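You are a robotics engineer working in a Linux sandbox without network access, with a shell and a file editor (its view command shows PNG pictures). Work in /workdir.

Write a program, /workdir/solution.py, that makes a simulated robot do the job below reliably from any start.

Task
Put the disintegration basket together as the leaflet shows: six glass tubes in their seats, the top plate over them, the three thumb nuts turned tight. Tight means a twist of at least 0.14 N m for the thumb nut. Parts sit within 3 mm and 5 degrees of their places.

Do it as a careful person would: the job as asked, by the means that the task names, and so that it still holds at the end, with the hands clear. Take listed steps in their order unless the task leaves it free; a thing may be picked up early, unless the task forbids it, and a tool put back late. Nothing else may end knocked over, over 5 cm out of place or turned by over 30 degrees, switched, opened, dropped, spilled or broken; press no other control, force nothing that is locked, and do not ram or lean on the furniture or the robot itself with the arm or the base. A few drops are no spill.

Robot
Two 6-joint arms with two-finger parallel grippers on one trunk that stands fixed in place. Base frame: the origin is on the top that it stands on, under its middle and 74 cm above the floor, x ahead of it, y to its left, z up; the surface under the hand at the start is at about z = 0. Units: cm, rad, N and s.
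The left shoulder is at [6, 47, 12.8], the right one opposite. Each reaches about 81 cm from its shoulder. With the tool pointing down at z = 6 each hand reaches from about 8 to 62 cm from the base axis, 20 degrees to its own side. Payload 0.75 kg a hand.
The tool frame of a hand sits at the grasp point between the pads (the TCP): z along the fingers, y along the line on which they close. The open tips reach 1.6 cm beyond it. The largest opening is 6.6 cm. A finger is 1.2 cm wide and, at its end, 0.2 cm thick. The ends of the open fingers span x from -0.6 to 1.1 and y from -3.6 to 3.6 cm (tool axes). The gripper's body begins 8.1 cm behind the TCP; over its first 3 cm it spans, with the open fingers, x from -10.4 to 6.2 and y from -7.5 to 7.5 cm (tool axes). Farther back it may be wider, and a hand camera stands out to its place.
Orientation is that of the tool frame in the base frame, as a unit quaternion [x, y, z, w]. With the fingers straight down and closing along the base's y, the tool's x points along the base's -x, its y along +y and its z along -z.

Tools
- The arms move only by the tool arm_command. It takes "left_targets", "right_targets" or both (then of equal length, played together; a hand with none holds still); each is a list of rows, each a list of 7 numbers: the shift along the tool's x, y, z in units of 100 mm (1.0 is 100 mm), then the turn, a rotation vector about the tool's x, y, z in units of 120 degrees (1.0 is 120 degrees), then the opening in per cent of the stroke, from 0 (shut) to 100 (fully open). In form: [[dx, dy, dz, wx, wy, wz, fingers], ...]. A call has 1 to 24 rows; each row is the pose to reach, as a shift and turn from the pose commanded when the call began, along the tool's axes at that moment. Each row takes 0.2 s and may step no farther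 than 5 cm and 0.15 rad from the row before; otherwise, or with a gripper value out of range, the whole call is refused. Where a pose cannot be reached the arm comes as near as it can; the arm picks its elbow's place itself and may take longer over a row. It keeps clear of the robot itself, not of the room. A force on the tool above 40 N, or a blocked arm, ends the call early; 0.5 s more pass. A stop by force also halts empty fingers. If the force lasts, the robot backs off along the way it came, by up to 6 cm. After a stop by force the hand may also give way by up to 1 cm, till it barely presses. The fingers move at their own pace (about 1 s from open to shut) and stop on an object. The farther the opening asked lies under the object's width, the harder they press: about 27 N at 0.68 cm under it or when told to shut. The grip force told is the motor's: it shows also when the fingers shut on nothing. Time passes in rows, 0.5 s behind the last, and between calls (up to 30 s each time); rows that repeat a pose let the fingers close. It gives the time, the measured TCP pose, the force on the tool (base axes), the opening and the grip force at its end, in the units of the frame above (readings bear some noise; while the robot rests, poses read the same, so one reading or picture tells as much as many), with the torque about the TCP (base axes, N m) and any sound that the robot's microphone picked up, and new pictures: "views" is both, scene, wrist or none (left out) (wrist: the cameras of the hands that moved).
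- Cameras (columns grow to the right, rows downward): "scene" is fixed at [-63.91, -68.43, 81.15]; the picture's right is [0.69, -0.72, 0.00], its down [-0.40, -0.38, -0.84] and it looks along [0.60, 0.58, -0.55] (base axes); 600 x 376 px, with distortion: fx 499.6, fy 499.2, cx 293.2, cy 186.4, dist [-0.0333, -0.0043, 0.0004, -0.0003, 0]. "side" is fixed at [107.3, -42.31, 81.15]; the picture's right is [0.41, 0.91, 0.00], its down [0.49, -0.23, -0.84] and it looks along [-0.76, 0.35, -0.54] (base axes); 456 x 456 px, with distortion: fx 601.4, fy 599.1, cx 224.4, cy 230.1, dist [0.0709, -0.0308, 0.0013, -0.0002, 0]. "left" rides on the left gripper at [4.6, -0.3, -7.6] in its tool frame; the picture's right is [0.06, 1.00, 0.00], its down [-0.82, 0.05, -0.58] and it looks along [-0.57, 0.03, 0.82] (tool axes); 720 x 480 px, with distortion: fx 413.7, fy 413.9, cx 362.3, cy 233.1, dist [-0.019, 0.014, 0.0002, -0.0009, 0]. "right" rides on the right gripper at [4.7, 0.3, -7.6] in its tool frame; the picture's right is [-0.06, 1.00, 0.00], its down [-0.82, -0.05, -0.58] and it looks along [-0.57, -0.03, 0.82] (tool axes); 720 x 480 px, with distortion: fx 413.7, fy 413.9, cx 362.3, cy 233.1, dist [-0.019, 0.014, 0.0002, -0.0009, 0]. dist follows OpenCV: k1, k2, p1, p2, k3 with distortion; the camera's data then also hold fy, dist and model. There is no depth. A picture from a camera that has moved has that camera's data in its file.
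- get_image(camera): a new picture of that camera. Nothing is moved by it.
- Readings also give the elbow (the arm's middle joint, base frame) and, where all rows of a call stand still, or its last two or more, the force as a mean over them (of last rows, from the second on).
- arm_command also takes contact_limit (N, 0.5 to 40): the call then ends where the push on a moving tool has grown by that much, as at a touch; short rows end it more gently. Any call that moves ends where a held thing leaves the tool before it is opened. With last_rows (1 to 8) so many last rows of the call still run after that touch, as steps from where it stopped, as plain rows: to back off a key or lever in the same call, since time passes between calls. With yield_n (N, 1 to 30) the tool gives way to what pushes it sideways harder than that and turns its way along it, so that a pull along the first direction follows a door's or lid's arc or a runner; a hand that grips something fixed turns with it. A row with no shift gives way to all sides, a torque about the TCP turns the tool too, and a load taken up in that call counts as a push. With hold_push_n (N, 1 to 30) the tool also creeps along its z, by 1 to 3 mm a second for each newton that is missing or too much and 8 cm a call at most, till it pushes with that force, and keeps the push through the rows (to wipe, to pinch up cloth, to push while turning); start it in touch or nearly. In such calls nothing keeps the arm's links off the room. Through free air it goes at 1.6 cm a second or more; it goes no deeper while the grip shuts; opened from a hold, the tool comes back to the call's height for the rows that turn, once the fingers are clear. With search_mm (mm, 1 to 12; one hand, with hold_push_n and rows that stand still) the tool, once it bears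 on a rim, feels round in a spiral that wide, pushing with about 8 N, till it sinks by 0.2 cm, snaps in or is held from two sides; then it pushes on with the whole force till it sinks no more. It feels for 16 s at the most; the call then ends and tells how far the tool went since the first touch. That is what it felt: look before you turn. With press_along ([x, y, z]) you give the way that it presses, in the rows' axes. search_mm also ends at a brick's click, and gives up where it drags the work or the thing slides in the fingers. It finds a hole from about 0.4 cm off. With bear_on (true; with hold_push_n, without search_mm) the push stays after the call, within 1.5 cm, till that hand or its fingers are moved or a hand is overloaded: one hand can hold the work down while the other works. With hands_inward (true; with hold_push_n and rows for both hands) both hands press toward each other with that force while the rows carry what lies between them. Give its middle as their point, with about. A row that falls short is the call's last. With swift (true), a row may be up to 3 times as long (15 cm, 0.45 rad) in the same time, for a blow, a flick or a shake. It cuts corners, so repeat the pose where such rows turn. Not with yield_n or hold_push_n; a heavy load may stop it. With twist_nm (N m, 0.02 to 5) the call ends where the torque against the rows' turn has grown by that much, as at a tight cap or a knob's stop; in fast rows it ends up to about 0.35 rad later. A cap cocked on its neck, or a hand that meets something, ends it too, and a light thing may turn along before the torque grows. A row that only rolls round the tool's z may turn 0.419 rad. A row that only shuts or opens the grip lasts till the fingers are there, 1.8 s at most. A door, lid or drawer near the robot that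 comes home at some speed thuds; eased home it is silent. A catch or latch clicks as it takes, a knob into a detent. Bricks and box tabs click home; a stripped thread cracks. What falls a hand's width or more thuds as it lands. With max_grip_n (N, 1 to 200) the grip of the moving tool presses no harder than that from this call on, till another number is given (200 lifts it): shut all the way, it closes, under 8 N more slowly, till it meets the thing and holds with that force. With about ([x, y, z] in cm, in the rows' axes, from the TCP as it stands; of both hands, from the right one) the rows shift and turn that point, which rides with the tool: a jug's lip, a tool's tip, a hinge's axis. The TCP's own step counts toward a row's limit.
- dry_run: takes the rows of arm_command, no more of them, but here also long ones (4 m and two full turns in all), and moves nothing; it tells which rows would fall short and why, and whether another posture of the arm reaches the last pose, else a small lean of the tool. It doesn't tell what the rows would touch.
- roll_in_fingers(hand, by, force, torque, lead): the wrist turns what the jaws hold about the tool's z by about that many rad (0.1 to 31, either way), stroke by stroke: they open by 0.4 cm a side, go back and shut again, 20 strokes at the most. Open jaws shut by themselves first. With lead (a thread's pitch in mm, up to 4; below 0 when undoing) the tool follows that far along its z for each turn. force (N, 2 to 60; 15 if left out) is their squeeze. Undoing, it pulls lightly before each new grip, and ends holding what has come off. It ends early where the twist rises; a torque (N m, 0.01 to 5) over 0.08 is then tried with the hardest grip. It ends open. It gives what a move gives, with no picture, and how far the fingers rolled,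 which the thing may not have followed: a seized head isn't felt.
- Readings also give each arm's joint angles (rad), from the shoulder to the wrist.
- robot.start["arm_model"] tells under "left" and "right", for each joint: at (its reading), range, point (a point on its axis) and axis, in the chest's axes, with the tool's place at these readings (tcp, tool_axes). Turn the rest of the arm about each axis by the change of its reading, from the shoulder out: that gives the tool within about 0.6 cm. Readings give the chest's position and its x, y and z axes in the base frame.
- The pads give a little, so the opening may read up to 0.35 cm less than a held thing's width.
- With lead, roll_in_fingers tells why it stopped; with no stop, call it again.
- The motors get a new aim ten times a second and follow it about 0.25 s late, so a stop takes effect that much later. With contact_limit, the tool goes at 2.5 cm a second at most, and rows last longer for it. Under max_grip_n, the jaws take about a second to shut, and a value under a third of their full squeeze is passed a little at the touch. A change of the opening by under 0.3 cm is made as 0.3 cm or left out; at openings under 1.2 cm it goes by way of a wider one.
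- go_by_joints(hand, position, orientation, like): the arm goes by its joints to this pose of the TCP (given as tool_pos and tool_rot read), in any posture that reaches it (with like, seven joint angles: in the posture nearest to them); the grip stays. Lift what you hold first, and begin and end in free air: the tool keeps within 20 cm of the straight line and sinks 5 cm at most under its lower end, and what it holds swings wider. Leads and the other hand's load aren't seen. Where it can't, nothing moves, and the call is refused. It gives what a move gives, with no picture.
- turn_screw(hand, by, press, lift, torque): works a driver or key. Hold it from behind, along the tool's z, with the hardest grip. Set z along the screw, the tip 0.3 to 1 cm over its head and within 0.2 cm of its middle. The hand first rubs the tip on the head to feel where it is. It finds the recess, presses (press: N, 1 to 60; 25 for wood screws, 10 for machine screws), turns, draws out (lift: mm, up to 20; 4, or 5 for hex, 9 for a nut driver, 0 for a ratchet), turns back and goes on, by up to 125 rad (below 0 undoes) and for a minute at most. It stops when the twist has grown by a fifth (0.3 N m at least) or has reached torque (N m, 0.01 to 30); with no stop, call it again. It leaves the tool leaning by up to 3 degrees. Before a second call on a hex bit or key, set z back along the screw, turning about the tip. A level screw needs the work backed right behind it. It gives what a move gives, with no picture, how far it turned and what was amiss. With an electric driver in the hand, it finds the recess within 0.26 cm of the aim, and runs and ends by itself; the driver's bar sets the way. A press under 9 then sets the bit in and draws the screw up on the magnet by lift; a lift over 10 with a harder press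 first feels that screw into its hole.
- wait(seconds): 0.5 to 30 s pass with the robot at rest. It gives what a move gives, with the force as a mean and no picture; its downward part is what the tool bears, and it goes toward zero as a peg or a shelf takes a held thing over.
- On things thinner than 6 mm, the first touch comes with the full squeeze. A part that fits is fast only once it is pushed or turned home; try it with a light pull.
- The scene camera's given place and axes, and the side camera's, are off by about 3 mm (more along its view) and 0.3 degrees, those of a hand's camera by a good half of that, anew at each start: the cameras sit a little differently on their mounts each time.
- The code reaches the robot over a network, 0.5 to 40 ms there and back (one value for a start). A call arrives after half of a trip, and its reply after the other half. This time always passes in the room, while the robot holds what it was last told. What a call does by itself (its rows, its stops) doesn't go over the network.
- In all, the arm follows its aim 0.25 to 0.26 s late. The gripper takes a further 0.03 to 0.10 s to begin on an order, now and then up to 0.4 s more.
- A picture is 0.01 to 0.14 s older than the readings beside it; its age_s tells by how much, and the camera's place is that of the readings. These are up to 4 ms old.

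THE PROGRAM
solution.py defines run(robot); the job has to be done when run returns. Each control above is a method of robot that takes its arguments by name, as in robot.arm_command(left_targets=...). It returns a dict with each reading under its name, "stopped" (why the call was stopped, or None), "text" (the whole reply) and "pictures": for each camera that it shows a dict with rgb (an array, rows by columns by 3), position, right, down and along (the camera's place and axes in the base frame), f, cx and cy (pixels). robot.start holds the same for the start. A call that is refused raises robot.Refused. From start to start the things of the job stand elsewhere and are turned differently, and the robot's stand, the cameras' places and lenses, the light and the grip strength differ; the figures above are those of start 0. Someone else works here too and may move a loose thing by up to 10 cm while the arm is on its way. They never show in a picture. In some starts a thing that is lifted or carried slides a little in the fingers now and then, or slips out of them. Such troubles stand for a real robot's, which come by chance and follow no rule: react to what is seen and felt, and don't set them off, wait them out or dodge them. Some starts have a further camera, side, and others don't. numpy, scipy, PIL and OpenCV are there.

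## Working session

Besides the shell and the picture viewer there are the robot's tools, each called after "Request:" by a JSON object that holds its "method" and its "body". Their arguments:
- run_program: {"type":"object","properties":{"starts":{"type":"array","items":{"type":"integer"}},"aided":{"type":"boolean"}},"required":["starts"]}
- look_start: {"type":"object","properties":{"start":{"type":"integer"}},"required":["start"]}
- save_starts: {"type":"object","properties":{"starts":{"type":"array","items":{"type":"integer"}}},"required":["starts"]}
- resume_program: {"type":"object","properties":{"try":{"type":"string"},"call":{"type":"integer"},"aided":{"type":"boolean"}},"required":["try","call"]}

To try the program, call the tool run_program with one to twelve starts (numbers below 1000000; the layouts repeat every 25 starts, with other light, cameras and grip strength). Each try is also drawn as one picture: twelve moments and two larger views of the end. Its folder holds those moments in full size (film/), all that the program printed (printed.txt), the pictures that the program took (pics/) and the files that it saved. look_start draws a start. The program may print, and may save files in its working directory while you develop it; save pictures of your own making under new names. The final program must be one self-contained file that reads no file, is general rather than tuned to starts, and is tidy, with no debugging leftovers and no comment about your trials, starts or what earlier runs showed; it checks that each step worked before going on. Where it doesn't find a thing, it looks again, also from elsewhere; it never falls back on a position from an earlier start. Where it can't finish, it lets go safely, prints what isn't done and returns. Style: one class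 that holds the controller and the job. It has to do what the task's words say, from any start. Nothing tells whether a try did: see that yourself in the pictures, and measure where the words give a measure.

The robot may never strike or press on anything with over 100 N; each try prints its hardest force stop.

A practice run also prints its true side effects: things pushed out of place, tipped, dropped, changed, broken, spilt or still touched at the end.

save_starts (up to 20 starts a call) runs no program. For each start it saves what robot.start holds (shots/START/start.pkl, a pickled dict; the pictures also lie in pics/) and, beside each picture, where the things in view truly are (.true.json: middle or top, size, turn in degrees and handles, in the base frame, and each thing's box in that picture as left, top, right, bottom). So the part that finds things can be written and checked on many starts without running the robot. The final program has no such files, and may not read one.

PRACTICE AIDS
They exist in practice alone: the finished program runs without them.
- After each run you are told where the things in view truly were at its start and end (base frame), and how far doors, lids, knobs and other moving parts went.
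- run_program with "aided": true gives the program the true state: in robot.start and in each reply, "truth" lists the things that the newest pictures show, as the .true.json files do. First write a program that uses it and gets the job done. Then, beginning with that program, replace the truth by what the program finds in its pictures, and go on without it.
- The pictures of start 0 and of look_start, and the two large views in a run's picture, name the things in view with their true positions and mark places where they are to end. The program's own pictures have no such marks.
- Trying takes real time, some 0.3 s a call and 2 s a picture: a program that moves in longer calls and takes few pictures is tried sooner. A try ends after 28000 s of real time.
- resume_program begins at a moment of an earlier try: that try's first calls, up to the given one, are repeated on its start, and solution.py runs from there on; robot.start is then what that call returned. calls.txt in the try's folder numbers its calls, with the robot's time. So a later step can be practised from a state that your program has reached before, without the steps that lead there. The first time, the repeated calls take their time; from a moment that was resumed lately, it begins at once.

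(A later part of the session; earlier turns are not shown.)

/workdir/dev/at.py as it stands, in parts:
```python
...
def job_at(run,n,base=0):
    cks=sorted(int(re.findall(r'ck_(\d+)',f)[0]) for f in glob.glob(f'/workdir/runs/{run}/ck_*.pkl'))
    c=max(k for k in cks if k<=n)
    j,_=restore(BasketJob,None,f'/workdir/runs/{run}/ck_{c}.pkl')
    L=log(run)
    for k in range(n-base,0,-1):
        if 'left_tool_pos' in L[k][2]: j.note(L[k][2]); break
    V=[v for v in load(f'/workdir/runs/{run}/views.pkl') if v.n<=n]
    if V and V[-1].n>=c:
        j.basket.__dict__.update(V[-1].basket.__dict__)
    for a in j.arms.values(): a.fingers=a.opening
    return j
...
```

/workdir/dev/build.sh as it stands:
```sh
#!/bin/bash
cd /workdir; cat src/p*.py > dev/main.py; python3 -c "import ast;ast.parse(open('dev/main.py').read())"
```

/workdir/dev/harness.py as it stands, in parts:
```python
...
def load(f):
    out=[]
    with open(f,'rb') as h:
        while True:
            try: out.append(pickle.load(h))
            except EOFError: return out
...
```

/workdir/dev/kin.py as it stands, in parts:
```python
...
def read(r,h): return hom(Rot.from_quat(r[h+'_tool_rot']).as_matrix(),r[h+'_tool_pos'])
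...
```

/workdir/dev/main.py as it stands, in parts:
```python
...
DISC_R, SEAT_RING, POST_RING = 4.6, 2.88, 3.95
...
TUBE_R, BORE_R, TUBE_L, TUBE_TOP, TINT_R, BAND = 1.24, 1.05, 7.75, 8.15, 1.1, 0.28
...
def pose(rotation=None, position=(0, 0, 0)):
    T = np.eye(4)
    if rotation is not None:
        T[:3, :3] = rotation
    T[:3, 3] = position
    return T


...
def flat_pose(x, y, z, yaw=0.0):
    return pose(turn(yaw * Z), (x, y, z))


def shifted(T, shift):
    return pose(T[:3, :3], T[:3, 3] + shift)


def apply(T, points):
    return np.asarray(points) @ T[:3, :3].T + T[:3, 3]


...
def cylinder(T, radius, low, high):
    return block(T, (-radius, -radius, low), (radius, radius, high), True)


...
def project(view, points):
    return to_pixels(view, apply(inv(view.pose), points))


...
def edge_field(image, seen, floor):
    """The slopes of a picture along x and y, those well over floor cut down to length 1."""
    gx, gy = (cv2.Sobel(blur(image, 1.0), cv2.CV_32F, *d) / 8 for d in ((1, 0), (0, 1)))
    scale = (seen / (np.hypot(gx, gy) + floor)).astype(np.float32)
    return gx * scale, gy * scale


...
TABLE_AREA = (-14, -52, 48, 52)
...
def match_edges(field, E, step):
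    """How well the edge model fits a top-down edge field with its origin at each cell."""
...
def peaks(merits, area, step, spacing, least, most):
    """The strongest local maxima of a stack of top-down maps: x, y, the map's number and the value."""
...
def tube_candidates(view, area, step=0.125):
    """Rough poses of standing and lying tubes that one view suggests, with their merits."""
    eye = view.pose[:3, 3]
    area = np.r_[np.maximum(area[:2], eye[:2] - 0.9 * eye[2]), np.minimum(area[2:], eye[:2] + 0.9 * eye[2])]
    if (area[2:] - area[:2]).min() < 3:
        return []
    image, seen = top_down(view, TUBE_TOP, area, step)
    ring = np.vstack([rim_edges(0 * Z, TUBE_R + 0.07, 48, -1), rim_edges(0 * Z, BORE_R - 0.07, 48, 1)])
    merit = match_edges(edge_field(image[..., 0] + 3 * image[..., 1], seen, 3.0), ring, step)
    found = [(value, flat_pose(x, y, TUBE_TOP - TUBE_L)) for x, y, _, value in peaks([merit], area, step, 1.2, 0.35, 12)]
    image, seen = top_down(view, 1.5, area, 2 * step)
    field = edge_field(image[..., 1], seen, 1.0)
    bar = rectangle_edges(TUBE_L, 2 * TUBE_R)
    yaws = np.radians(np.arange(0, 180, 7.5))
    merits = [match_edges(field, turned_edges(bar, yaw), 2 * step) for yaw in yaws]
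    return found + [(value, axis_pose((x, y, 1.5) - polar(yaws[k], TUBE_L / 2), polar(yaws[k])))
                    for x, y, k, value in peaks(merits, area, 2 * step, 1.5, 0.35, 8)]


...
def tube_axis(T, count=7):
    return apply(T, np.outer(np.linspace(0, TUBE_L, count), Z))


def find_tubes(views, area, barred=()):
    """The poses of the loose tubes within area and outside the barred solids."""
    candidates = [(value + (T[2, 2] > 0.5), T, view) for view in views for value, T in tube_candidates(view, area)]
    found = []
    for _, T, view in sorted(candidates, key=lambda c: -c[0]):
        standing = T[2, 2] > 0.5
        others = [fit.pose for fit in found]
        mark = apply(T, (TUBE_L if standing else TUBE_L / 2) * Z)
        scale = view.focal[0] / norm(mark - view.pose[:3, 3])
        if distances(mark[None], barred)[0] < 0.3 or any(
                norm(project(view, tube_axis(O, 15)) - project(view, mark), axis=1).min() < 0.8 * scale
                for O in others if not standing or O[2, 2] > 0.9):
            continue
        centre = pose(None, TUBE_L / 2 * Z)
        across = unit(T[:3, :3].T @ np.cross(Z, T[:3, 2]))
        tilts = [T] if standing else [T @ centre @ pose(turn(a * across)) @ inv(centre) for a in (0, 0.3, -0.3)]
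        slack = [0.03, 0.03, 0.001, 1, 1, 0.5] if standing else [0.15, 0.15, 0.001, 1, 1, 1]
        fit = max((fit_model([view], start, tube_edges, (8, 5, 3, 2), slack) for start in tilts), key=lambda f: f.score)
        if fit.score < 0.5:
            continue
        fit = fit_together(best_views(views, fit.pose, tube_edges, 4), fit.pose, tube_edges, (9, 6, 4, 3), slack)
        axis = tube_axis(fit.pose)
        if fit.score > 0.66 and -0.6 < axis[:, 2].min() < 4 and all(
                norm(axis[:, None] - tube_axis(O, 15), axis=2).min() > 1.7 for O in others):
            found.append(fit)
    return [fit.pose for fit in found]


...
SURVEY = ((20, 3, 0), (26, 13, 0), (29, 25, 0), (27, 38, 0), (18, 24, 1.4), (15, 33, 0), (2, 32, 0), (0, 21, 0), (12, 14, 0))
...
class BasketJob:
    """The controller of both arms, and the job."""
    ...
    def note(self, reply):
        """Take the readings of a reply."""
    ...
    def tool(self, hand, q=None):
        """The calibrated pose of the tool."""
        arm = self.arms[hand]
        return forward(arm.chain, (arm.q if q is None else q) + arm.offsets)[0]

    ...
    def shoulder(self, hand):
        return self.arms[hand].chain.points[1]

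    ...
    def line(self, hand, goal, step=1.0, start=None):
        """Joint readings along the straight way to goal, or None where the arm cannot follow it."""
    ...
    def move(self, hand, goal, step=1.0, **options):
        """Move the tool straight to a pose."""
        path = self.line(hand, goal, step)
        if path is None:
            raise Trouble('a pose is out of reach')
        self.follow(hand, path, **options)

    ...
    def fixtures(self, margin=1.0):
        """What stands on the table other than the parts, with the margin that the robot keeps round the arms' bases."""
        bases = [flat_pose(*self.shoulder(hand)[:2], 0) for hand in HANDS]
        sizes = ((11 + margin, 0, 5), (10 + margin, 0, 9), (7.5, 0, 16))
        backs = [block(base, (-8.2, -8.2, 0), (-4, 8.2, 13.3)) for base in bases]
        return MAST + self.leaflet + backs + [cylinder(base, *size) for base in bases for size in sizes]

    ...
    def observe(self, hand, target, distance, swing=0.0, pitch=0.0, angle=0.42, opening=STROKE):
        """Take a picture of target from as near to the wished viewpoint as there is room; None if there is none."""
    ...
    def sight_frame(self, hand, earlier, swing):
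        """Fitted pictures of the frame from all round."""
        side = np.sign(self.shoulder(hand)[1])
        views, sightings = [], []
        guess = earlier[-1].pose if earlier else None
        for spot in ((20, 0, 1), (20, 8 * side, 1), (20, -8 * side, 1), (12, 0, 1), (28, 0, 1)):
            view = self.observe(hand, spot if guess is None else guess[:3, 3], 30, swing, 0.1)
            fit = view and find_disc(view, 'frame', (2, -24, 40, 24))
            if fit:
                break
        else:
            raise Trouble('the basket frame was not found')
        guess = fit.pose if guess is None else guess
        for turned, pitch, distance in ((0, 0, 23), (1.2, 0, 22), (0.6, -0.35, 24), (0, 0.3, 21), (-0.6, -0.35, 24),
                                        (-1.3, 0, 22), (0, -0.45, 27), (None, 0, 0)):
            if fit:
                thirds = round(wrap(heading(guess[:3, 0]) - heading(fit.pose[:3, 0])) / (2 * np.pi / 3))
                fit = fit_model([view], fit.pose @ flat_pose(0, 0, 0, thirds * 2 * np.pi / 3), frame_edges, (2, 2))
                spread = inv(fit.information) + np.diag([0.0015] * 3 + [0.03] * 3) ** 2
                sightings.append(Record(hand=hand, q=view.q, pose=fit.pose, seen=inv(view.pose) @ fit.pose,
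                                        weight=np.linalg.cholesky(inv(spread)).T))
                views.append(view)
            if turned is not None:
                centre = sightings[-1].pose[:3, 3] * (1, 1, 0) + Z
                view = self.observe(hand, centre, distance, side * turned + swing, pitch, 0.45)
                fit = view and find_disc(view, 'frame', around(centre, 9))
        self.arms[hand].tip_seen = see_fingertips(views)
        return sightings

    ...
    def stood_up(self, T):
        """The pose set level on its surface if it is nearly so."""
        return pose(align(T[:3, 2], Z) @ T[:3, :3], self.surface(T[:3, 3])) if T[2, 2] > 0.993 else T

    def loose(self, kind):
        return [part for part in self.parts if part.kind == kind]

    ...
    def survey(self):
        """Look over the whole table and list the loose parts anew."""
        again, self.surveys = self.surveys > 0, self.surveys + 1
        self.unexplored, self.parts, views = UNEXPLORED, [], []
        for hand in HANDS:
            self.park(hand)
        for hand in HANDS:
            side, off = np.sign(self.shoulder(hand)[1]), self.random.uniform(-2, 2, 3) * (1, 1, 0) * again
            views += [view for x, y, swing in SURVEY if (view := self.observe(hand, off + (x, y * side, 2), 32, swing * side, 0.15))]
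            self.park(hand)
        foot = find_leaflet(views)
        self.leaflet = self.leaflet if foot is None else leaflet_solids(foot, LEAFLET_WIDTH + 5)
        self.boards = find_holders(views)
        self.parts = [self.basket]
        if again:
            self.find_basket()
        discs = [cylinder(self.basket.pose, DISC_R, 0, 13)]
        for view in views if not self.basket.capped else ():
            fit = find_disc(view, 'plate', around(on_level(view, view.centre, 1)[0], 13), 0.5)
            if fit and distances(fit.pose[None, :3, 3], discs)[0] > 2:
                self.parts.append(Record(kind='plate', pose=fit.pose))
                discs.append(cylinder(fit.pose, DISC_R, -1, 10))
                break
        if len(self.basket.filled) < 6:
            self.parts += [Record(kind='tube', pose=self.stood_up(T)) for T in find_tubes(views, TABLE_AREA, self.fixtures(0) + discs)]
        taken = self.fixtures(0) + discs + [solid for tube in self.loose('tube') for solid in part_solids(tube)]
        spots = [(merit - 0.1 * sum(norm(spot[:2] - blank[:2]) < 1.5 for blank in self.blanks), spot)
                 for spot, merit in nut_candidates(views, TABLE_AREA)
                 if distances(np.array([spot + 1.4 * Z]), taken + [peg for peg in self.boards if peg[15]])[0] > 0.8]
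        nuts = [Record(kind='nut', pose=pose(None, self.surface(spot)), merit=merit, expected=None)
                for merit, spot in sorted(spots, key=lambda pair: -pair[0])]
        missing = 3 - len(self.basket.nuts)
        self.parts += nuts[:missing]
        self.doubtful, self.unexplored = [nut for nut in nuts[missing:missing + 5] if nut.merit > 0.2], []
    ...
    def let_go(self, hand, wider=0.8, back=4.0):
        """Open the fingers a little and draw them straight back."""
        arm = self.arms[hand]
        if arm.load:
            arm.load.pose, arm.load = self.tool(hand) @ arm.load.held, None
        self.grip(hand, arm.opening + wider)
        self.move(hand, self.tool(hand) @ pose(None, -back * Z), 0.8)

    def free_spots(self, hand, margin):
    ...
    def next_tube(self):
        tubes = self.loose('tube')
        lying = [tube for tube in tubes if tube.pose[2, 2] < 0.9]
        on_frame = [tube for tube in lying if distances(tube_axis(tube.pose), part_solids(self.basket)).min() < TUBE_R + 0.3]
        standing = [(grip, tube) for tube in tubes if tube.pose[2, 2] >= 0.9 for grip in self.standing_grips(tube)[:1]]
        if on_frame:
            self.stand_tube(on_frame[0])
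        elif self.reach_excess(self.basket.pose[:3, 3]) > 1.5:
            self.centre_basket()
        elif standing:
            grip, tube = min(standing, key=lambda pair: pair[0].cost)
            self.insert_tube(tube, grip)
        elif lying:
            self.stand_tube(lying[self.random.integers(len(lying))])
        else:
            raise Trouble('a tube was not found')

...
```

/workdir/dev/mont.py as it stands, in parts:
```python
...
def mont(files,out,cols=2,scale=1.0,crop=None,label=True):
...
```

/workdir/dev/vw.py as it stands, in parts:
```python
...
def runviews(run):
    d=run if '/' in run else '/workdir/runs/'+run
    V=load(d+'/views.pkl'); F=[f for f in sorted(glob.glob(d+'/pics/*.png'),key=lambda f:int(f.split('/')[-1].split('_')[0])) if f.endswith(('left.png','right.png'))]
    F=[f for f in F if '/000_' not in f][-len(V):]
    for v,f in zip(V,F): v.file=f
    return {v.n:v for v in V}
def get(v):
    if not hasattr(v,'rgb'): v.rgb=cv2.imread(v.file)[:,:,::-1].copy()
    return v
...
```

```bash
cd /workdir; ls v | head -80; ls dev | tr '\n' ' '
```

```text
a.png
b.png
ends046.png
sn.pkl
turns.png
__pycache__ at.py build.sh cal_046_100.pkl cal_046_101.pkl cal_046_102.pkl cal_046_104.pkl cal_046_108.pkl cal_046_110.pkl cal_046_114.pkl cal_046_117.pkl cal_046_122.pkl cal_046_124.pkl ck.txt crop.py d1.py d10.py d11.py d12.py d13.py d14.py d15.py d16.py d17.py d18.py d19.py d2.py d20.py d21.py d22.py d23.py d24.py d25.py d26.py d27.py d28.py d29.py d3.py d30.py d31.py d32.py d33.py d34.py d35.py d36.py d37.py d38.py d39.py d4.py d40.py d41.py d42.py d43.py d44.py d45.py d46.py d47.py d48.py d49.py d5.py d50.py d51.py d52.py d53.py d54.py d6.py d7.py d8.py d9.py e20.py e21.py e22.py e23.py e24.py e25.py e26.py e27.py e28.py e29.py e30.py e31.py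 e32.py e33.py e34.py e40.py e41.py e42.py e43.py ed.py ed1.py exp1.py exp10.py exp2.py exp3.py exp4.py exp5.py exp6.py exp7.py exp8.py freetw.py gauge.txt harness.py kin.py lay.py looks.pkl main.py mates.py mont.py nutlog.py nutviews.pkl oldmain.py p.py recal.py replay.py seats.pkl sinks.pkl studs.pkl t90.py tab.py tk.py tr.sh trace_.py tt.sh turns.py tw.txt use.sh var.txt vw.py zoom.py 
```

```bash
cd /workdir; cat > dev/t91.py <<'E'
import sys; sys.path.insert(0,'/workdir/dev')
from vw import *
V=runviews('052_start90')
best=[]
for n,v in V.items():
    if n<76 or 447<n<486:
        L=[t for t in v.truth or [] if 'leaf' in t['name']]
        if not L: continue
        get(v); px=project(v,np.array([[44,2,8.],[44,-8,16.]]))
        if (inv(v.pose)@[44,2,8,1])[2]>0 and (px>30).all() and (px<[690,450]).all(): best.append(n)
print(best)
s=cv2.imread('/workdir/start0/pics/000_scene.png'); ims=[cv2.resize(s[50:230,310:490],None,fx=4,fy=4,interpolation=cv2.INTER_CUBIC)[:480*2]]
ims=[cv2.rotate(V[n].rgb[:,:,::-1].copy(),cv2.ROTATE_180) for n in best[:4]]
mont.mont(ims,'/workdir/v/a.png',2,1.0)
E
python3 dev/t91.py
```

```text
[20, 61, 471]
```

View /workdir/v/a.png

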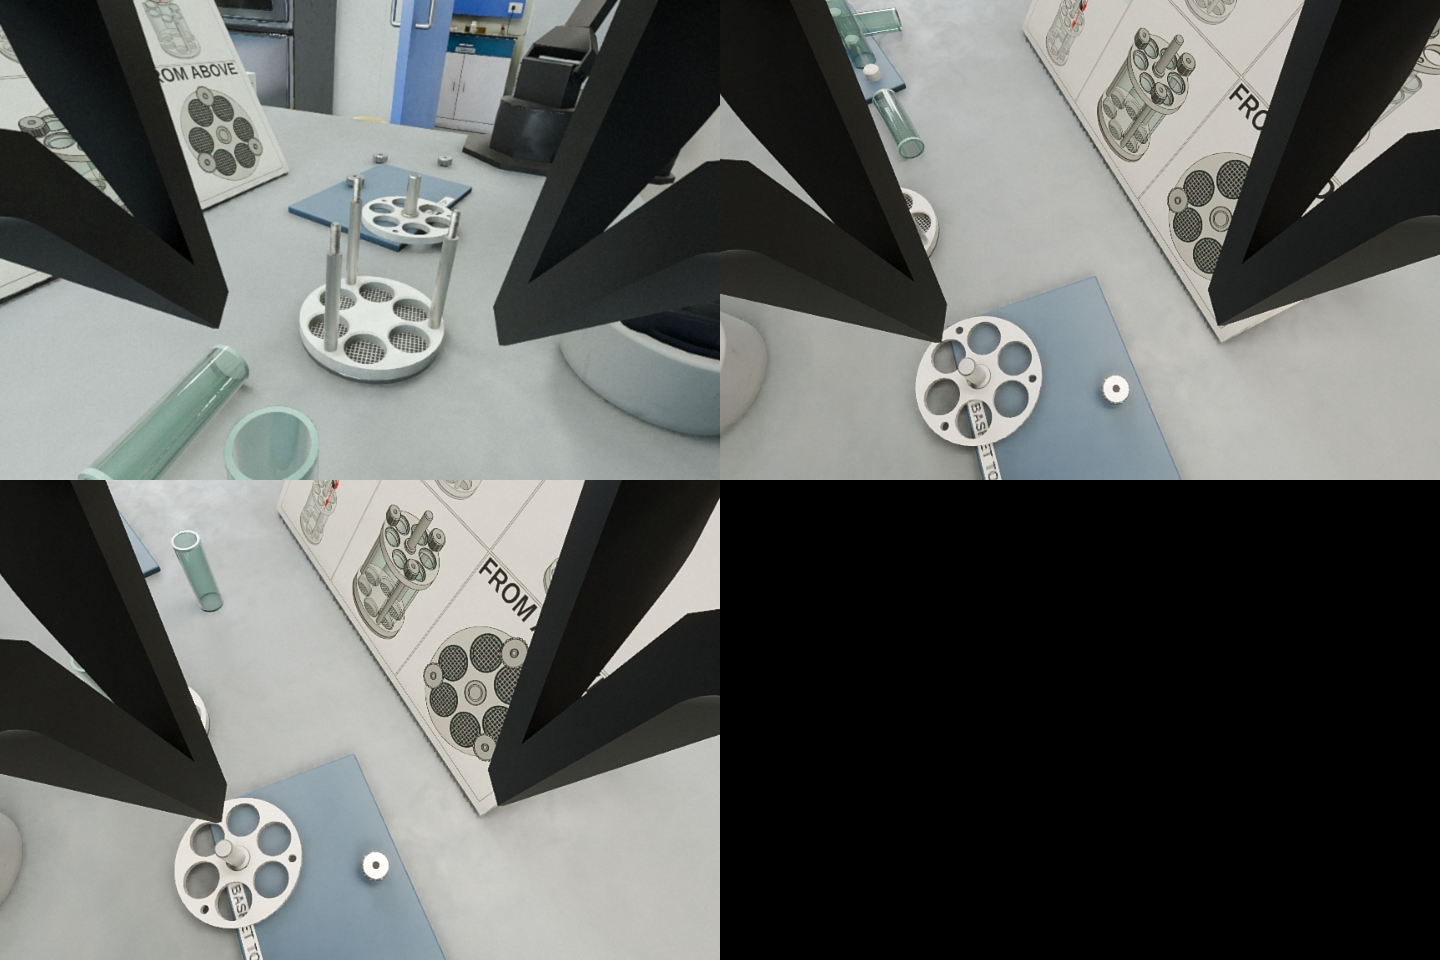

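```bash
cd /workdir; python3 - <<'E'
p='src/p4_finding.py'; s=open(p).read()
old='''    merit = match_edges(edge_field(image[..., 0] + 3 * image[..., 1], seen, 3.0), ring, step)
    found = [(value, flat_pose(x, y, TUBE_TOP - TUBE_L)) for x, y, _, value in peaks([merit], area, step, 1.2, 0.35, 12)]
'''
new='''    merits = [match_edges(edge_field(paleness * image[..., 0] + 3 * image[..., 1], seen, 3.0), ring, step) for paleness in (1, 0)]
    found = [(value, flat_pose(x, y, TUBE_TOP - TUBE_L)) for x, y, _, value in peaks(merits, area, step, 1.2, 0.35, 12)]
'''
assert old in s; open(p,'w').write(s.replace(old,new))
E
cp dev/main.py dev/oldmain.py; dev/build.sh; cp bak/solution_046.py solution.py; grep -n "def edge_field" -A10 src/p3_vision.py; grep -n "def prepared" -A22 src/p3_vision.py
cat > dev/t92.py <<'E'
"""old and new tube finder on all logged surveys"""
import sys,re; sys.path.insert(0,'/workdir/dev')
from vw import *
import oldmain
def surveys(run):
    T=open(f'/workdir/runs/{run}/trace.txt',errors='ignore').read().split('\n'); lo=None
    for l in T:
        m=re.match(r'\[(\d+) \d+s\] +(survey|found)',l)
        if m and m[2]=='survey': lo=int(m[1])
        elif m and lo is not None: yield lo,int(m[1])
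for run in sys.argv[1:]:
    V=runviews(run)
    for lo,hi in surveys(run):
        f=f'/workdir/runs/{run}/ck_{hi}.pkl'
        if not os.path.exists(f): continue
        d,_=pickle.load(open(f,'rb')); b=d['basket']
        if len(b.filled)==6: continue
        j=BasketJob.__new__(BasketJob); j.__dict__.update(d)
        views=[get(v) for n,v in V.items() if lo<n<=hi][:18]
        barred=j.fixtures(0)+[cylinder(b.pose,DISC_R,0,13)]+[cylinder(p.pose,DISC_R,-1,10) for p in j.loose('plate')]
        tr=max(([t for t in v.truth or [] if t['name']=='basket tube'] for v in views[::-1]),key=len)
        tr=[t for t in tr if not(norm(np.array(t['centre'][:2])-b.pose[:2,3])<3.8 and t['centre'][2]>4)]
        out=[]
        for fn in (oldmain.find_tubes,find_tubes):
            t0=time.time(); F=[apply(T,TUBE_L/2*Z) for T in fn(views,TABLE_AREA,barred)]
            miss=[(t['centre'],t['tilt']) for t in tr if not any(norm(p-t['centre'])<1.5 for p in F)]
            false=[p.round(1).tolist() for p in F if not any(norm(p-t['centre'])<1.5 for t in tr)]
            out.append('miss %s false %s %.1fs'%(miss,false,time.time()-t0))
        print(run,lo,len(tr),'flipped',sum(t['tilt']>170 for t in tr),'|',' | '.join(out),flush=True)
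        for v in views:
            for a in ('rgb','layers','free','slopes'): v.__dict__.pop(a,None)
E
R=$(cd runs; ls -d 052_* 045_* 042_* 041_*); A=$(echo "$R" | awk 'NR%2'); B=$(echo "$R" | awk 'NR%2==0'); (OMP_NUM_THREADS=1 timeout 560 python3 dev/t92.py $A > /tmp/a.txt 2>&1 & OMP_NUM_THREADS=1 timeout 560 python3 dev/t92.py $B > /tmp/b.txt 2>&1; wait); cat /tmp/a.txt /tmp/b.txt | wc -l;  cat /tmp/a.txt /tmp/b.txt | grep -v "flipped 0 | miss \[\] false \[\] [0-9.]*s | miss \[\] false \[\] " | cut -c1-250
```

```text
339:def edge_field(image, seen, floor):
340-    """The slopes of a picture along x and y, those well over floor cut down to length 1."""
341-    gx, gy = (cv2.Sobel(blur(image, 1.0), cv2.CV_32F, *d) / 8 for d in ((1, 0), (0, 1)))
342-    scale = (seen / (np.hypot(gx, gy) + floor)).astype(np.float32)
343-    return gx * scale, gy * scale
344-
345-
346-def slide_model(views, T, model, shifts):
347-    """The merit of the model at each of these shifts (base axes) from pose T."""
348-    total, count = np.zeros(len(shifts)), 0
349-    for view in views:
74:def prepared(view):
75-    """The view with its layers and finger mask worked out."""
76-    if not hasattr(view, 'layers'):
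77-        view.layers, view.free, view.slopes = layers(view), finger_mask(view), {}
78-    return view
79-
80-
81-def beside(view, load):
82-    """The view without what the part in the hand hides."""
83-    mask = np.ones(view.rgb.shape[:2], np.float32)
84-    holes = [cylinder_surface(BORE_R, 0.3, 0.3, 0.4) + polar(a, SEAT_RING) for a in SEAT_ANGLES if load.kind == 'plate']
85-    for k, points in enumerate([PART_SKIN[load.kind]] + holes):
86-        pixels = project(view, apply(view.tool @ load.held, points))
87-        cv2.fillConvexPoly(mask, cv2.convexHull(np.rint(pixels).astype(np.int32)), min(k, 1))
88-    return Record(**{**vars(prepared(view)), 'free': view.free * cv2.erode(mask, np.ones((7, 7))), 'slopes': {}})
89-
90-
91-# ------------------------------------------------------------------------------- edge models
92-# An edge model is an array with a row per point: position, outward normal, tangent, polarity
93-# (1: brighter outside, 2: greener outside, 3: either; negative: inside; 0: any change) and the number of its group.
94-
95-def rim_edges(centre, radius, count, polarity=0, group=0):
96-    a = (np.arange(count) + 0.5) * 2 * np.pi / count
56
041_start17 218 3 flipped 0 | miss [([12.4, 0.2, 4.3], 0)] false [] 2.7s | miss [([12.4, 0.2, 4.3], 0)] false [] 2.7s
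045_start62 42 6 flipped 0 | miss [([9.1, 25.3, 3.9], 0)] false [[8.0, 25.2, 5.1]] 3.1s | miss [([9.1, 25.3, 3.9], 0)] false [[8.0, 25.2, 5.1]] 2.8s
052_start90 282 3 flipped 1 | miss [([28.3, 12.7, 3.9], 180)] false [] 3.7s | miss [] false [] 3.5s
052_start90 448 3 flipped 1 | miss [([6.1, 15.9, 1.2], 90), ([25.7, 29.9, 2.0], 90), ([28.3, 12.7, 3.9], 180)] false [] 3.5s | miss [([6.1, 15.9, 1.2], 90), ([25.7, 29.9, 2.0], 90)] false [] 3.3s
052_start90 497 3 flipped 1 | miss [([6.1, 15.9, 1.2], 90), ([25.7, 29.9, 2.0], 90), ([28.3, 12.7, 3.9], 180)] false [] 3.3s | miss [([6.1, 15.9, 1.2], 90), ([25.7, 29.9, 2.0], 90)] false [] 3.2s
052_start90 546 3 flipped 1 | miss [([6.1, 15.9, 1.2], 90), ([25.7, 29.9, 2.0], 90), ([28.3, 12.7, 3.9], 180)] false [] 3.5s | miss [([6.1, 15.9, 1.2], 90), ([25.7, 29.9, 2.0], 90)] false [] 3.4s
052_start90 595 3 flipped 1 | miss [([6.1, 15.9, 1.2], 90), ([25.7, 29.9, 2.0], 90), ([28.3, 12.7, 3.9], 180)] false [] 3.5s | miss [([6.1, 15.9, 1.2], 90), ([25.7, 29.9, 2.0], 90)] false [] 3.4s
052_start90 644 3 flipped 1 | miss [([6.1, 15.9, 1.2], 90), ([25.7, 29.9, 2.0], 90), ([28.3, 12.7, 3.9], 180)] false [] 3.6s | miss [([6.1, 15.9, 1.2], 90), ([25.7, 29.9, 2.0], 90)] false [] 3.4s
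052_start90 693 3 flipped 1 | miss [([6.1, 15.9, 1.2], 90), ([25.7, 29.9, 2.0], 90), ([28.3, 12.7, 3.9], 180)] false [] 3.4s | miss [([6.1, 15.9, 1.2], 90), ([25.7, 29.9, 2.0], 90)] false [] 3.4s
052_start93 38 6 flipped 0 | miss [] false [[-7.8, -37.6, 3.0]] 3.9s | miss [] false [[-7.8, -37.6, 3.0]] 3.9s
045_start61 38 6 flipped 0 | miss [] false [[37.0, -23.2, 4.3]] 3.8s | miss [] false [[37.0, -23.2, 4.3]] 3.8s
045_start68 38 6 flipped 0 | miss [] false [[-8.0, -37.5, 2.9]] 3.1s | miss [] false [[-8.0, -37.5, 2.9]] 3.0s
```

```bash
cd /workdir; for s in 78 81 93 96; do echo == $s; grep -a -B5 "TROUBLE" runs/052_start$s/trace.txt | cut -c1-230; done
```

```text
== 78
[361 426s]   SUNK 0.46/0.55 calls 6 off [ 0.09 -0.02] F [-0.8 -4.2  5. ]
[362 426s]   held nut [0.34 0.01 2.12] [-0.02  0.   -1.  ] 0.93 err [0.1  0.05 0.03] t0
[362 426s]   see basket [17.67 -0.88  0.02] d [-0.15  0.03  0.03 -0.03] 0.73/98 err [ 0.07  0.12 -0.  ] t0
[364 428s]   grip right 2.52 -> 2.52 [18.27 -4.53 10.86]
[366 430s]   see basket [17.64 -0.87  0.03] d [ 0.12 -0.04  0.02  0.01] 0.91/180 err [0.04 0.13 0.01] t0
[366 430s] TROUBLE a nut does not sit on its stud ['next_nut:2026', 'put_nut_on:2043']
== 81
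[834 1166s]   fork off [ 0.08  0.   -0.01] at [19.2   7.83  9.92]
[844 1181s]   nut height -0.00 yaw -133 (([21.2, 1.0, 8.8], -16.0, 0), [([18.3, 3.7, 4.6], 106.0)])
[844 1181s]   fork off [0.03 0.01 0.05] at [19.21  7.92  9.92]
[852 1192s]   grip right 2.80 -> 2.83 [19.97  0.97 10.44]
[852 1192s]   stroke hard, angle 0.9 gain 22.0 twist -0.060 open 1.85 stopped in row 5 (right hand): the torque grew by the amount asked; th
[853 1192s] TROUBLE a nut is not seen on its stud ['tighten:2134', 'screw:2208', 'see_nut:2077']
--
[1059 1484s]   see basket [17.78  2.13 -0.03] d [ 0.07 -0.   -0.01 -0.04] 0.85/74 err [-0.02 -0.07 -0.06] t0
[1064 1488s]   SUNK 0.40/0.55 calls 5 off [-0.08 -0.05] F [ 1.1 -0.7  9.4]
[1065 1488s]   held nut [-0.23 -0.01  1.87] [ 0.48  0.01 -0.88] 1.00 err [-0.01 -0.17  0.07] t0
[1065 1488s]   see basket [17.78  2.1  -0.04] d [ 0.64  0.01 -0.03 -0.01] 0.82/67 err [-0.02 -0.1  -0.07] t0
[1067 1490s]   grip right 2.52 -> 2.52 [15.21  0.07 10.45]
[1067 1490s] TROUBLE a pose is out of reach ['next_nut:2026', 'put_nut_on:2035', 'mate:1866', 'let_go:1754', 'move:1254']
== 93
[236 307s]   see basket [20.94 -0.81 -0.05] d [ 0.3   0.01 -0.03 -0.01] 0.92/197 err [ 0.15  0.01 -0.07] t0
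[236 307s] STEP 5 [1, 2, 3, 4] False set() set() cpu 21
[236 307s]  stand_tube tube
[243 330s]  take tube z [-0.   -0.56 -0.83] o 3.9 c -1.4
[247 345s]   relocate FAILED tube [ -8.54 -41.7    1.48]
[247 345s] TROUBLE the tube is not where it was ['next_tube:1986', 'stand_tube:1966', 'turn_upright:1815', 'take:1738', 'reach_for:1722', 'relocate:1654']
--
[656 910s]   grip right 3.84 -> 3.82 [24.73 -2.97 10.32]
[668 932s]   see basket [20.95 -1.16 -0.01] d [ 0.28 -0.07  0.02 -0.04] 0.80/280 err [ 0.05 -0.06 -0.04] t0
[669 935s] STEP 13 [0, 1, 2, 3, 4, 5] True {0} {0} cpu 52
[671 938s]  take nut z [-0.06 -0.24 -0.97] o 3.4 c -1.4
[673 939s]   relocate FAILED nut [ 10.15 -30.71   0.19]
[673 939s] TROUBLE the nut is not where it was ['next_nut:2026', 'put_nut_on:2033', 'take:1738', 'reach_for:1722', 'relocate:1654']
== 96
[199 261s]   see basket [17.86 -2.1  -0.08] d [ 0.21  0.02 -0.08 -0.03] 0.93/215 err [-0.68  0.08 -0.11] t0
[199 261s] STEP 4 [4, 5] False set() set() cpu 20
[199 261s]  stand_tube tube
[203 270s]  take tube z [-0.11  0.52 -0.85] o 3.9 c -2.2
[205 278s]   relocate FAILED tube [13.95 28.01  1.4 ]
[205 278s] TROUBLE the tube is not where it was ['next_tube:1986', 'stand_tube:1966', 'turn_upright:1815', 'take:1738', 'reach_for:1722', 'relocate:1654']
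```

```bash
cd /workdir; cat > dev/t93.py <<'E'
import sys; sys.path.insert(0,'/workdir/dev')
from vw import *
ims=[]
for run,P,rng in (('052_start93',(-7.8,-37.6,3.0),(38,247)),('045_start61',(37,-23.2,4.3),(38,76))):
    V=runviews(run); k=0
    ck=sorted(glob.glob(f'/workdir/runs/{run}/ck_*'),key=lambda f:int(f.split('_')[-1][:-4]))[0]
    d,_=pickle.load(open(ck,'rb')); T=min((p.pose for p in d['parts'] if p.kind=='tube'),key=lambda T:norm(apply(T,3.9*Z)-P))
    print(run,tube_axis(T,2))
    for n,v in list(V.items())[::-1]:
        if not rng[0]<n<=rng[1]: continue
        px=project(v,np.array([P]))[0]
        if (inv(v.pose)@[*P,1])[2]>0 and 30<px[0]<690 and 30<px[1]<450 and k<(4 if '93' in run else 2) and (n<80 or n>238):
            get(v); im=v.rgb[:,:,::-1].copy(); a,b=project(v,tube_axis(T,2)).astype(int); cv2.circle(im,tuple(a),4,(0,0,255),-1); cv2.circle(im,tuple(b),4,(0,0,255),-1); cv2.putText(im,f'{run} {n}',(4,16),0,.6,(0,255,255),2); ims.append(im); k+=1
mont.mont(ims,'/workdir/v/a.png',2,0.8)
E
python3 dev/t93.py
```

```text
052_start93 [[ -7.77 -41.46   3.  ]
 [ -7.76 -33.71   3.08]]
045_start61 [[ 37.13 -23.19   0.  ]
 [ 37.13 -23.19   7.75]]
```

View /workdir/v/a.png

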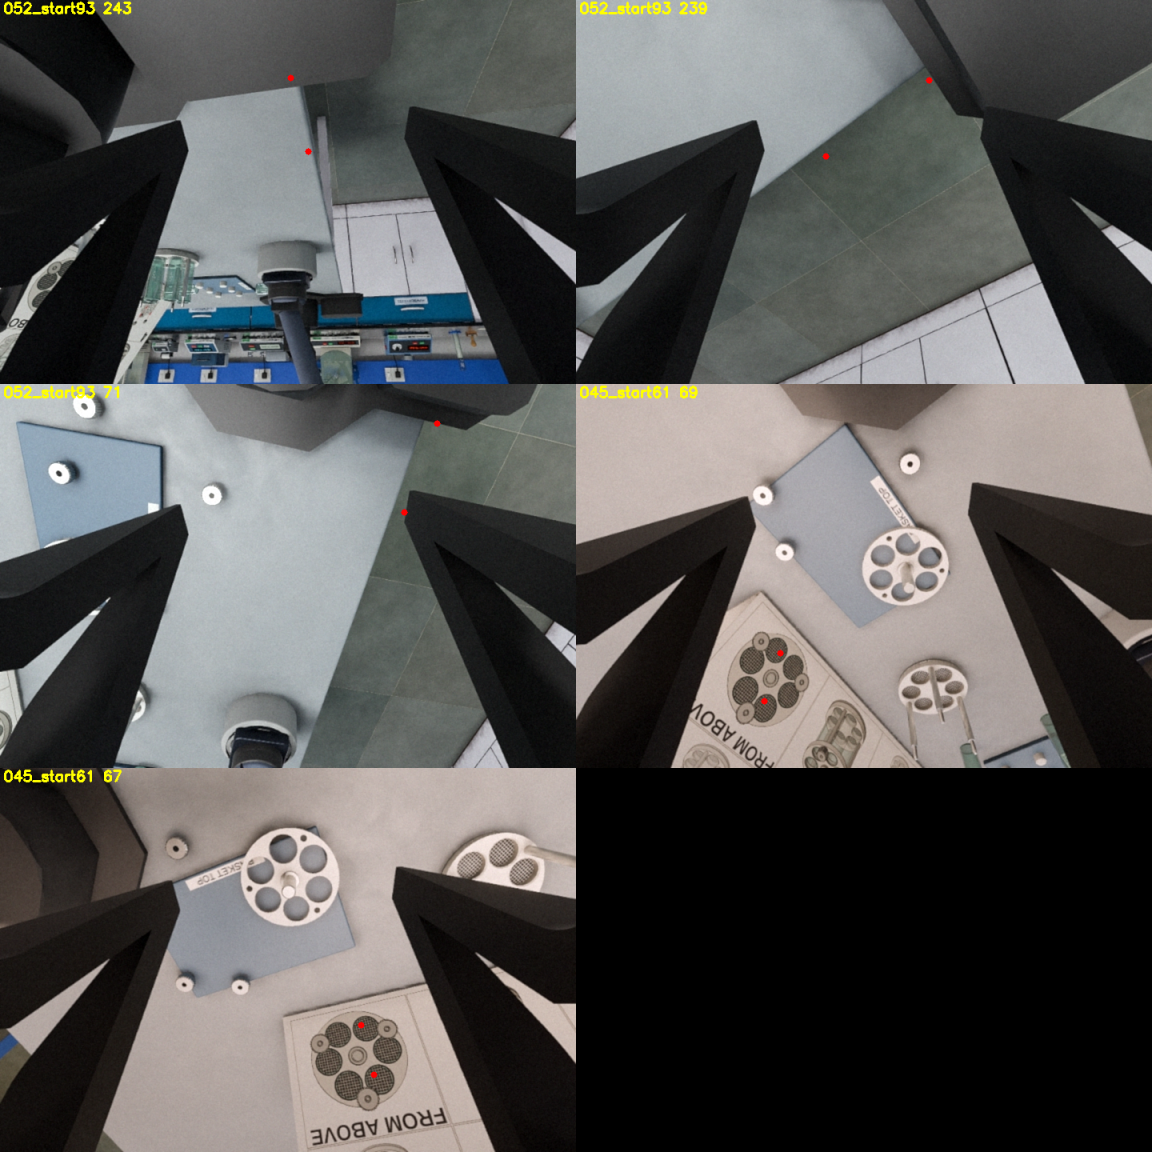

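```bash
cd /workdir; cp dev/main.py dev/oldmain.py; python3 - <<'E'
def sub(p,a,b):
    p='src/'+p; s=open(p).read(); assert s.count(a)==1,(p,a); open(p,'w').write(s.replace(a,b))
sub('p4_finding.py','"""The poses of the loose tubes within area and outside the barred solids."""','"""The fits of the loose tubes within area and outside the barred solids."""')
sub('p4_finding.py','    return [fit.pose for fit in found]\n','    return found\n')
sub('p6_seeing.py',"""            self.parts += [Record(kind='tube', pose=self.stood_up(T)) for T in find_tubes(views, TABLE_AREA, self.fixtures(0) + discs)]
""","""            self.parts += [Record(kind='tube', pose=self.stood_up(fit.pose), merit=self.random.normal(fit.score, 0.04 * self.setbacks))
                           for fit in find_tubes(views, TABLE_AREA, self.fixtures(0) + discs)]
""")
sub('p6_seeing.py','''        """Look over the whole table and list the loose parts anew."""''','''        """Look over the whole table and list the loose parts anew; the more setbacks, the more the viewpoints vary."""''')
sub('p6_seeing.py',"""            side, off = np.sign(self.shoulder(hand)[1]), self.random.uniform(-2, 2, 3) * (1, 1, 0) * again
            views += [view for x, y, swing in SURVEY if (view := self.observe(hand, off + (x, y * side, 2), 32, swing * side, 0.15))]
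""","""            side = np.sign(self.shoulder(hand)[1])
            dx, dy, turned = self.random.uniform(-1, 1, 3) * (1, 1, 0.08) * min(1 + self.setbacks, 5) * again
            views += [view for x, y, swing in SURVEY
                      if (view := self.observe(hand, (x + dx, y * side + dy, 2), 32, swing * side + turned, 0.15))]
""")
sub('p8_job.py',"""        tubes = self.loose('tube')
        lying""","""        tubes = sorted(self.loose('tube'), key=lambda tube: -tube.merit)[:6 - len(self.basket.filled)]
        lying""")
sub('p7_handling.py','''        """Open the fingers a little and draw them straight back."""''','''        """Open the fingers a little and draw them straight back, or else straight up."""''')
sub('p7_handling.py',"""        self.move(hand, self.tool(hand) @ pose(None, -back * Z), 0.8)
""","""        behind = self.tool(hand) @ pose(None, -back * Z)
        self.move(hand, behind if self.line(hand, behind, 0.8) else shifted(self.tool(hand), back * Z), 0.8)
""")
E
dev/build.sh; grep -n "find_tubes\|kind='tube'" dev/main.py; cat > dev/t94.py <<'E'
import sys,re; sys.path.insert(0,'/workdir/dev')
from vw import *
for run in ('052_start93','045_start61','045_start68'):
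    V=runviews(run)
    ck=sorted(glob.glob(f'/workdir/runs/{run}/ck_*'),key=lambda f:int(f.split('_')[-1][:-4]))[0]; hi=int(ck.split('_')[-1][:-4])
    d,_=pickle.load(open(ck,'rb')); b=d['basket']; j=BasketJob.__new__(BasketJob); j.__dict__.update(d)
    views=[get(v) for n,v in V.items() if 38<n<=hi][:18]
    barred=j.fixtures(0)+[cylinder(b.pose,DISC_R,0,13)]+[cylinder(p.pose,DISC_R,-1,10) for p in j.loose('plate')]
    print(run,[(apply(f.pose,3.9*Z).round().tolist(),round(float(f.score),2),len(f.scores)) for f in find_tubes(views,TABLE_AREA,barred)])
# the two let_go cases
for run,n,hand in (('052_start90',280,'left'),('052_start81',1067,'right')):
    L=load(f'/workdir/runs/{run}/log.pkl'); ck=max((f for f in glob.glob(f'/workdir/runs/{run}/ck_*') if int(f.split('_')[-1][:-4])<n),key=lambda f:int(f.split('_')[-1][:-4]))
    d,_=pickle.load(open(ck,'rb')); j=BasketJob.__new__(BasketJob); j.__dict__.update(d); j.note(L[n][2]); T=j.tool(hand); back=4 if n==280 else 5.5
    print(run,j.arms[hand].q,T[:3,2],'back',bool(j.line(hand,T@pose(None,-back*Z),.8)),'up',bool(j.line(hand,shifted(T,back*Z),.8)),[bool(j.line(hand,T@pose(None,-k*Z),.8)) for k in (1,2,3,4)])
E
python3 dev/t94.py
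```

```text
902:def find_tubes(views, area, barred=()):
1608:            self.parts += [Record(kind='tube', pose=self.stood_up(fit.pose), merit=self.random.normal(fit.score, 0.04 * self.setbacks))
1609:                           for fit in find_tubes(views, TABLE_AREA, self.fixtures(0) + discs)]
052_start93 [([21.0, 24.0, 5.0], 0.97, 4), ([14.0, 34.0, 4.0], 0.95, 2), ([24.0, 13.0, 4.0], 0.96, 4), ([17.0, 15.0, 5.0], 0.99, 4), ([9.0, 25.0, 1.0], 0.95, 3), ([30.0, 21.0, 1.0], 0.89, 4), ([-8.0, -38.0, 3.0], 0.75, 1)]
045_start61 [([23.0, 19.0, 5.0], 0.96, 4), ([14.0, 9.0, 4.0], 0.9, 4), ([27.0, 8.0, 4.0], 0.92, 4), ([14.0, 33.0, 4.0], 0.92, 2), ([37.0, -23.0, 4.0], 0.67, 4), ([9.0, 18.0, 1.0], 0.97, 3), ([29.0, 32.0, 1.0], 0.96, 4)]
045_start68 [([21.0, 24.0, 5.0], 0.91, 4), ([14.0, 34.0, 4.0], 0.95, 2), ([17.0, 15.0, 5.0], 0.97, 4), ([24.0, 13.0, 4.0], 0.93, 4), ([9.0, 25.0, 1.0], 0.98, 3), ([30.0, 21.0, 1.0], 0.97, 4), ([-8.0, -37.0, 3.0], 0.69, 1)]
052_start90 [ 1.1   0.84  1.01 -0.21  2.02 -0.27] [-0.18  0.65 -0.74] back False up True [True, True, True, False]
052_start81 [1.26 0.81 0.8  0.32 1.95 0.62] [-0.38 -0.31 -0.87] back False up True [True, True, True, False]
```

```bash
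cd /workdir; dev/build.sh; cp dev/main.py solution.py; cp solution.py bak/solution_053.py; rm -rf bak/src_ctx14b; cp -r src bak/src_ctx14b; diff bak/solution_046.py solution.py | grep '^>' | cut -c3-; awk 'length>136' solution.py | wc -l; grep -n "open(\|import \|truth\|pickle" solution.py; sed -n 1,22p solution.py; python3 -c "import solution"
```

```text
    merits = [match_edges(edge_field(paleness * image[..., 0] + 3 * image[..., 1], seen, 3.0), ring, step) for paleness in (1, 0)]
    found = [(value, flat_pose(x, y, TUBE_TOP - TUBE_L)) for x, y, _, value in peaks(merits, area, step, 1.2, 0.35, 12)]
    """The fits of the loose tubes within area and outside the barred solids."""
    return found
TIGHT, TWIST = 0.14, 0.22
        self.basket = Record(kind='basket', pose=place, filled=set(), capped=False, nuts=set(), tight=set(), checked=set())
        """Look over the whole table and list the loose parts anew; the more setbacks, the more the viewpoints vary."""
            side = np.sign(self.shoulder(hand)[1])
            dx, dy, turned = self.random.uniform(-1, 1, 3) * (1, 1, 0.08) * min(1 + self.setbacks, 5) * again
            views += [view for x, y, swing in SURVEY
                      if (view := self.observe(hand, (x + dx, y * side + dy, 2), 32, swing * side + turned, 0.15))]
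            self.parts += [Record(kind='tube', pose=self.stood_up(fit.pose), merit=self.random.normal(fit.score, 0.04 * self.setbacks))
                           for fit in find_tubes(views, TABLE_AREA, self.fixtures(0) + discs)]
        """Open the fingers a little and draw them straight back, or else straight up."""
        behind = self.tool(hand) @ pose(None, -back * Z)
        self.move(hand, behind if self.line(hand, behind, 0.8) else shifted(self.tool(hand), back * Z), 0.8)
        tubes = sorted(self.loose('tube'), key=lambda tube: -tube.merit)[:6 - len(self.basket.filled)]
        borne = self.screw(hand, stud, plan.second, self.make_fork(stud, plan))
        print(f'Nut {stud + 1} bears a twist of {borne:.2f} N m.')
        basket.checked = {stud} | (basket.checked if stud in basket.tight else set())
    def stroke(self, hand, angle):
        """Grip the nut, turn it briskly and let it go; gives whether it went with ease."""
            self.roll(hand, angle, 0, 0.27, 2, twist_nm=TWIST - 0.02)
            gripped, twist = abs(arm.opening - GRIPPED['nut']) < 0.25, arm.twist
            unwound = min(1.2 * twist, 0.25) * (gripped and twist > 0.125)
            return False
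        return gripped and not unwound

    def pull(self, hand, twist):
        """Grip the nut, turn it by small steps till it bears this twist, and ease off; gives the most that it bore.

        A pull in which the nut jerks out of the fingers does not count.
        """
        arm, readings, borne = self.arms[hand], [0.0, 0.0], 0.0
        try:
            self.roll(hand, 0, 0)
            while borne < twist and len(readings) < 20 and abs(arm.opening - GRIPPED['nut']) < 0.2:
                self.roll(hand, 0.05, 0, rest=2)
                readings.append(arm.twist)
                borne = max(borne, np.mean(readings[-3:]))
            self.roll(hand, -np.clip(1.2 * np.mean(readings[-2:]), 0, 0.25), 0, 0.1)
        except Trouble as stop:
            if 'left the tool' not in str(stop):
                raise
            borne = min(borne, TIGHT)
        self.grip(hand, NUT_OPENING)
        return borne
        """Run the nut down by brisk strokes, and pull it tight once it goes hard; gives the twist that it bore.
        height, easy, hard = self.see_nut(hand, stud), stud not in basket.tight, int(stud in basket.tight)
            if hard > 10 or abs(drift @ way) > 2.5 or abs(np.cross(drift, way)[2]) > 1.3:
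            if easy or height > 0.25:
                easy = all(self.stroke(hand, 0.9 if firm else 2 * SWING) for _ in range(3))
            else:
                borne = self.pull(hand, TWIST)
                if borne >= np.clip(TWIST + 0.02 - 0.01 * hard, TIGHT + 0.04, TWIST):
                    return borne
                easy = borne < 0.1
            height, hard = self.see_nut(hand, stud), hard + (not easy)
        raise Trouble('a nut does not come tight')
        elif len(basket.checked) < 3:
            self.tighten(min(basket.tight - basket.checked))
        basket = self.basket or Record(filled=(), capped=False, nuts=(), tight=(), checked=())
                'nuts to put on': 3 - len(basket.nuts), 'nuts to tighten': 3 - len(basket.tight),
                'nuts to check once all are on': 3 - len(basket.checked)}
3
8:import itertools
9:from contextlib import suppress
10:from types import SimpleNamespace as Record
12:import cv2
13:import numpy as np
14:from numpy.linalg import inv, norm
15:from scipy.optimize import least_squares
16:from scipy.spatial.transform import Rotation
"""Assemble a disintegration basket: six glass tubes, the top plate, three thumb nuts.

The arms' readings are off by several degrees, so the program first calibrates each arm on
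pictures of the basket frame. Every part is then located with a hand camera by fitting its known
shape to the picture's edges, measured again in the fingers, and checked once it is in place.
Lengths are in cm, angles in rad; poses are 4 x 4 matrices in the base frame.
"""
import itertools
from contextlib import suppress
from types import SimpleNamespace as Record

import cv2
import numpy as np
from numpy.linalg import inv, norm
from scipy.optimize import least_squares
from scipy.spatial.transform import Rotation

HANDS = ('left', 'right')
X, Y, Z = np.eye(3)

# The parts. Frame and top plate share their pattern; z counts from a part's underside.
DISC_R, SEAT_RING, POST_RING = 4.6, 2.88, 3.95
```

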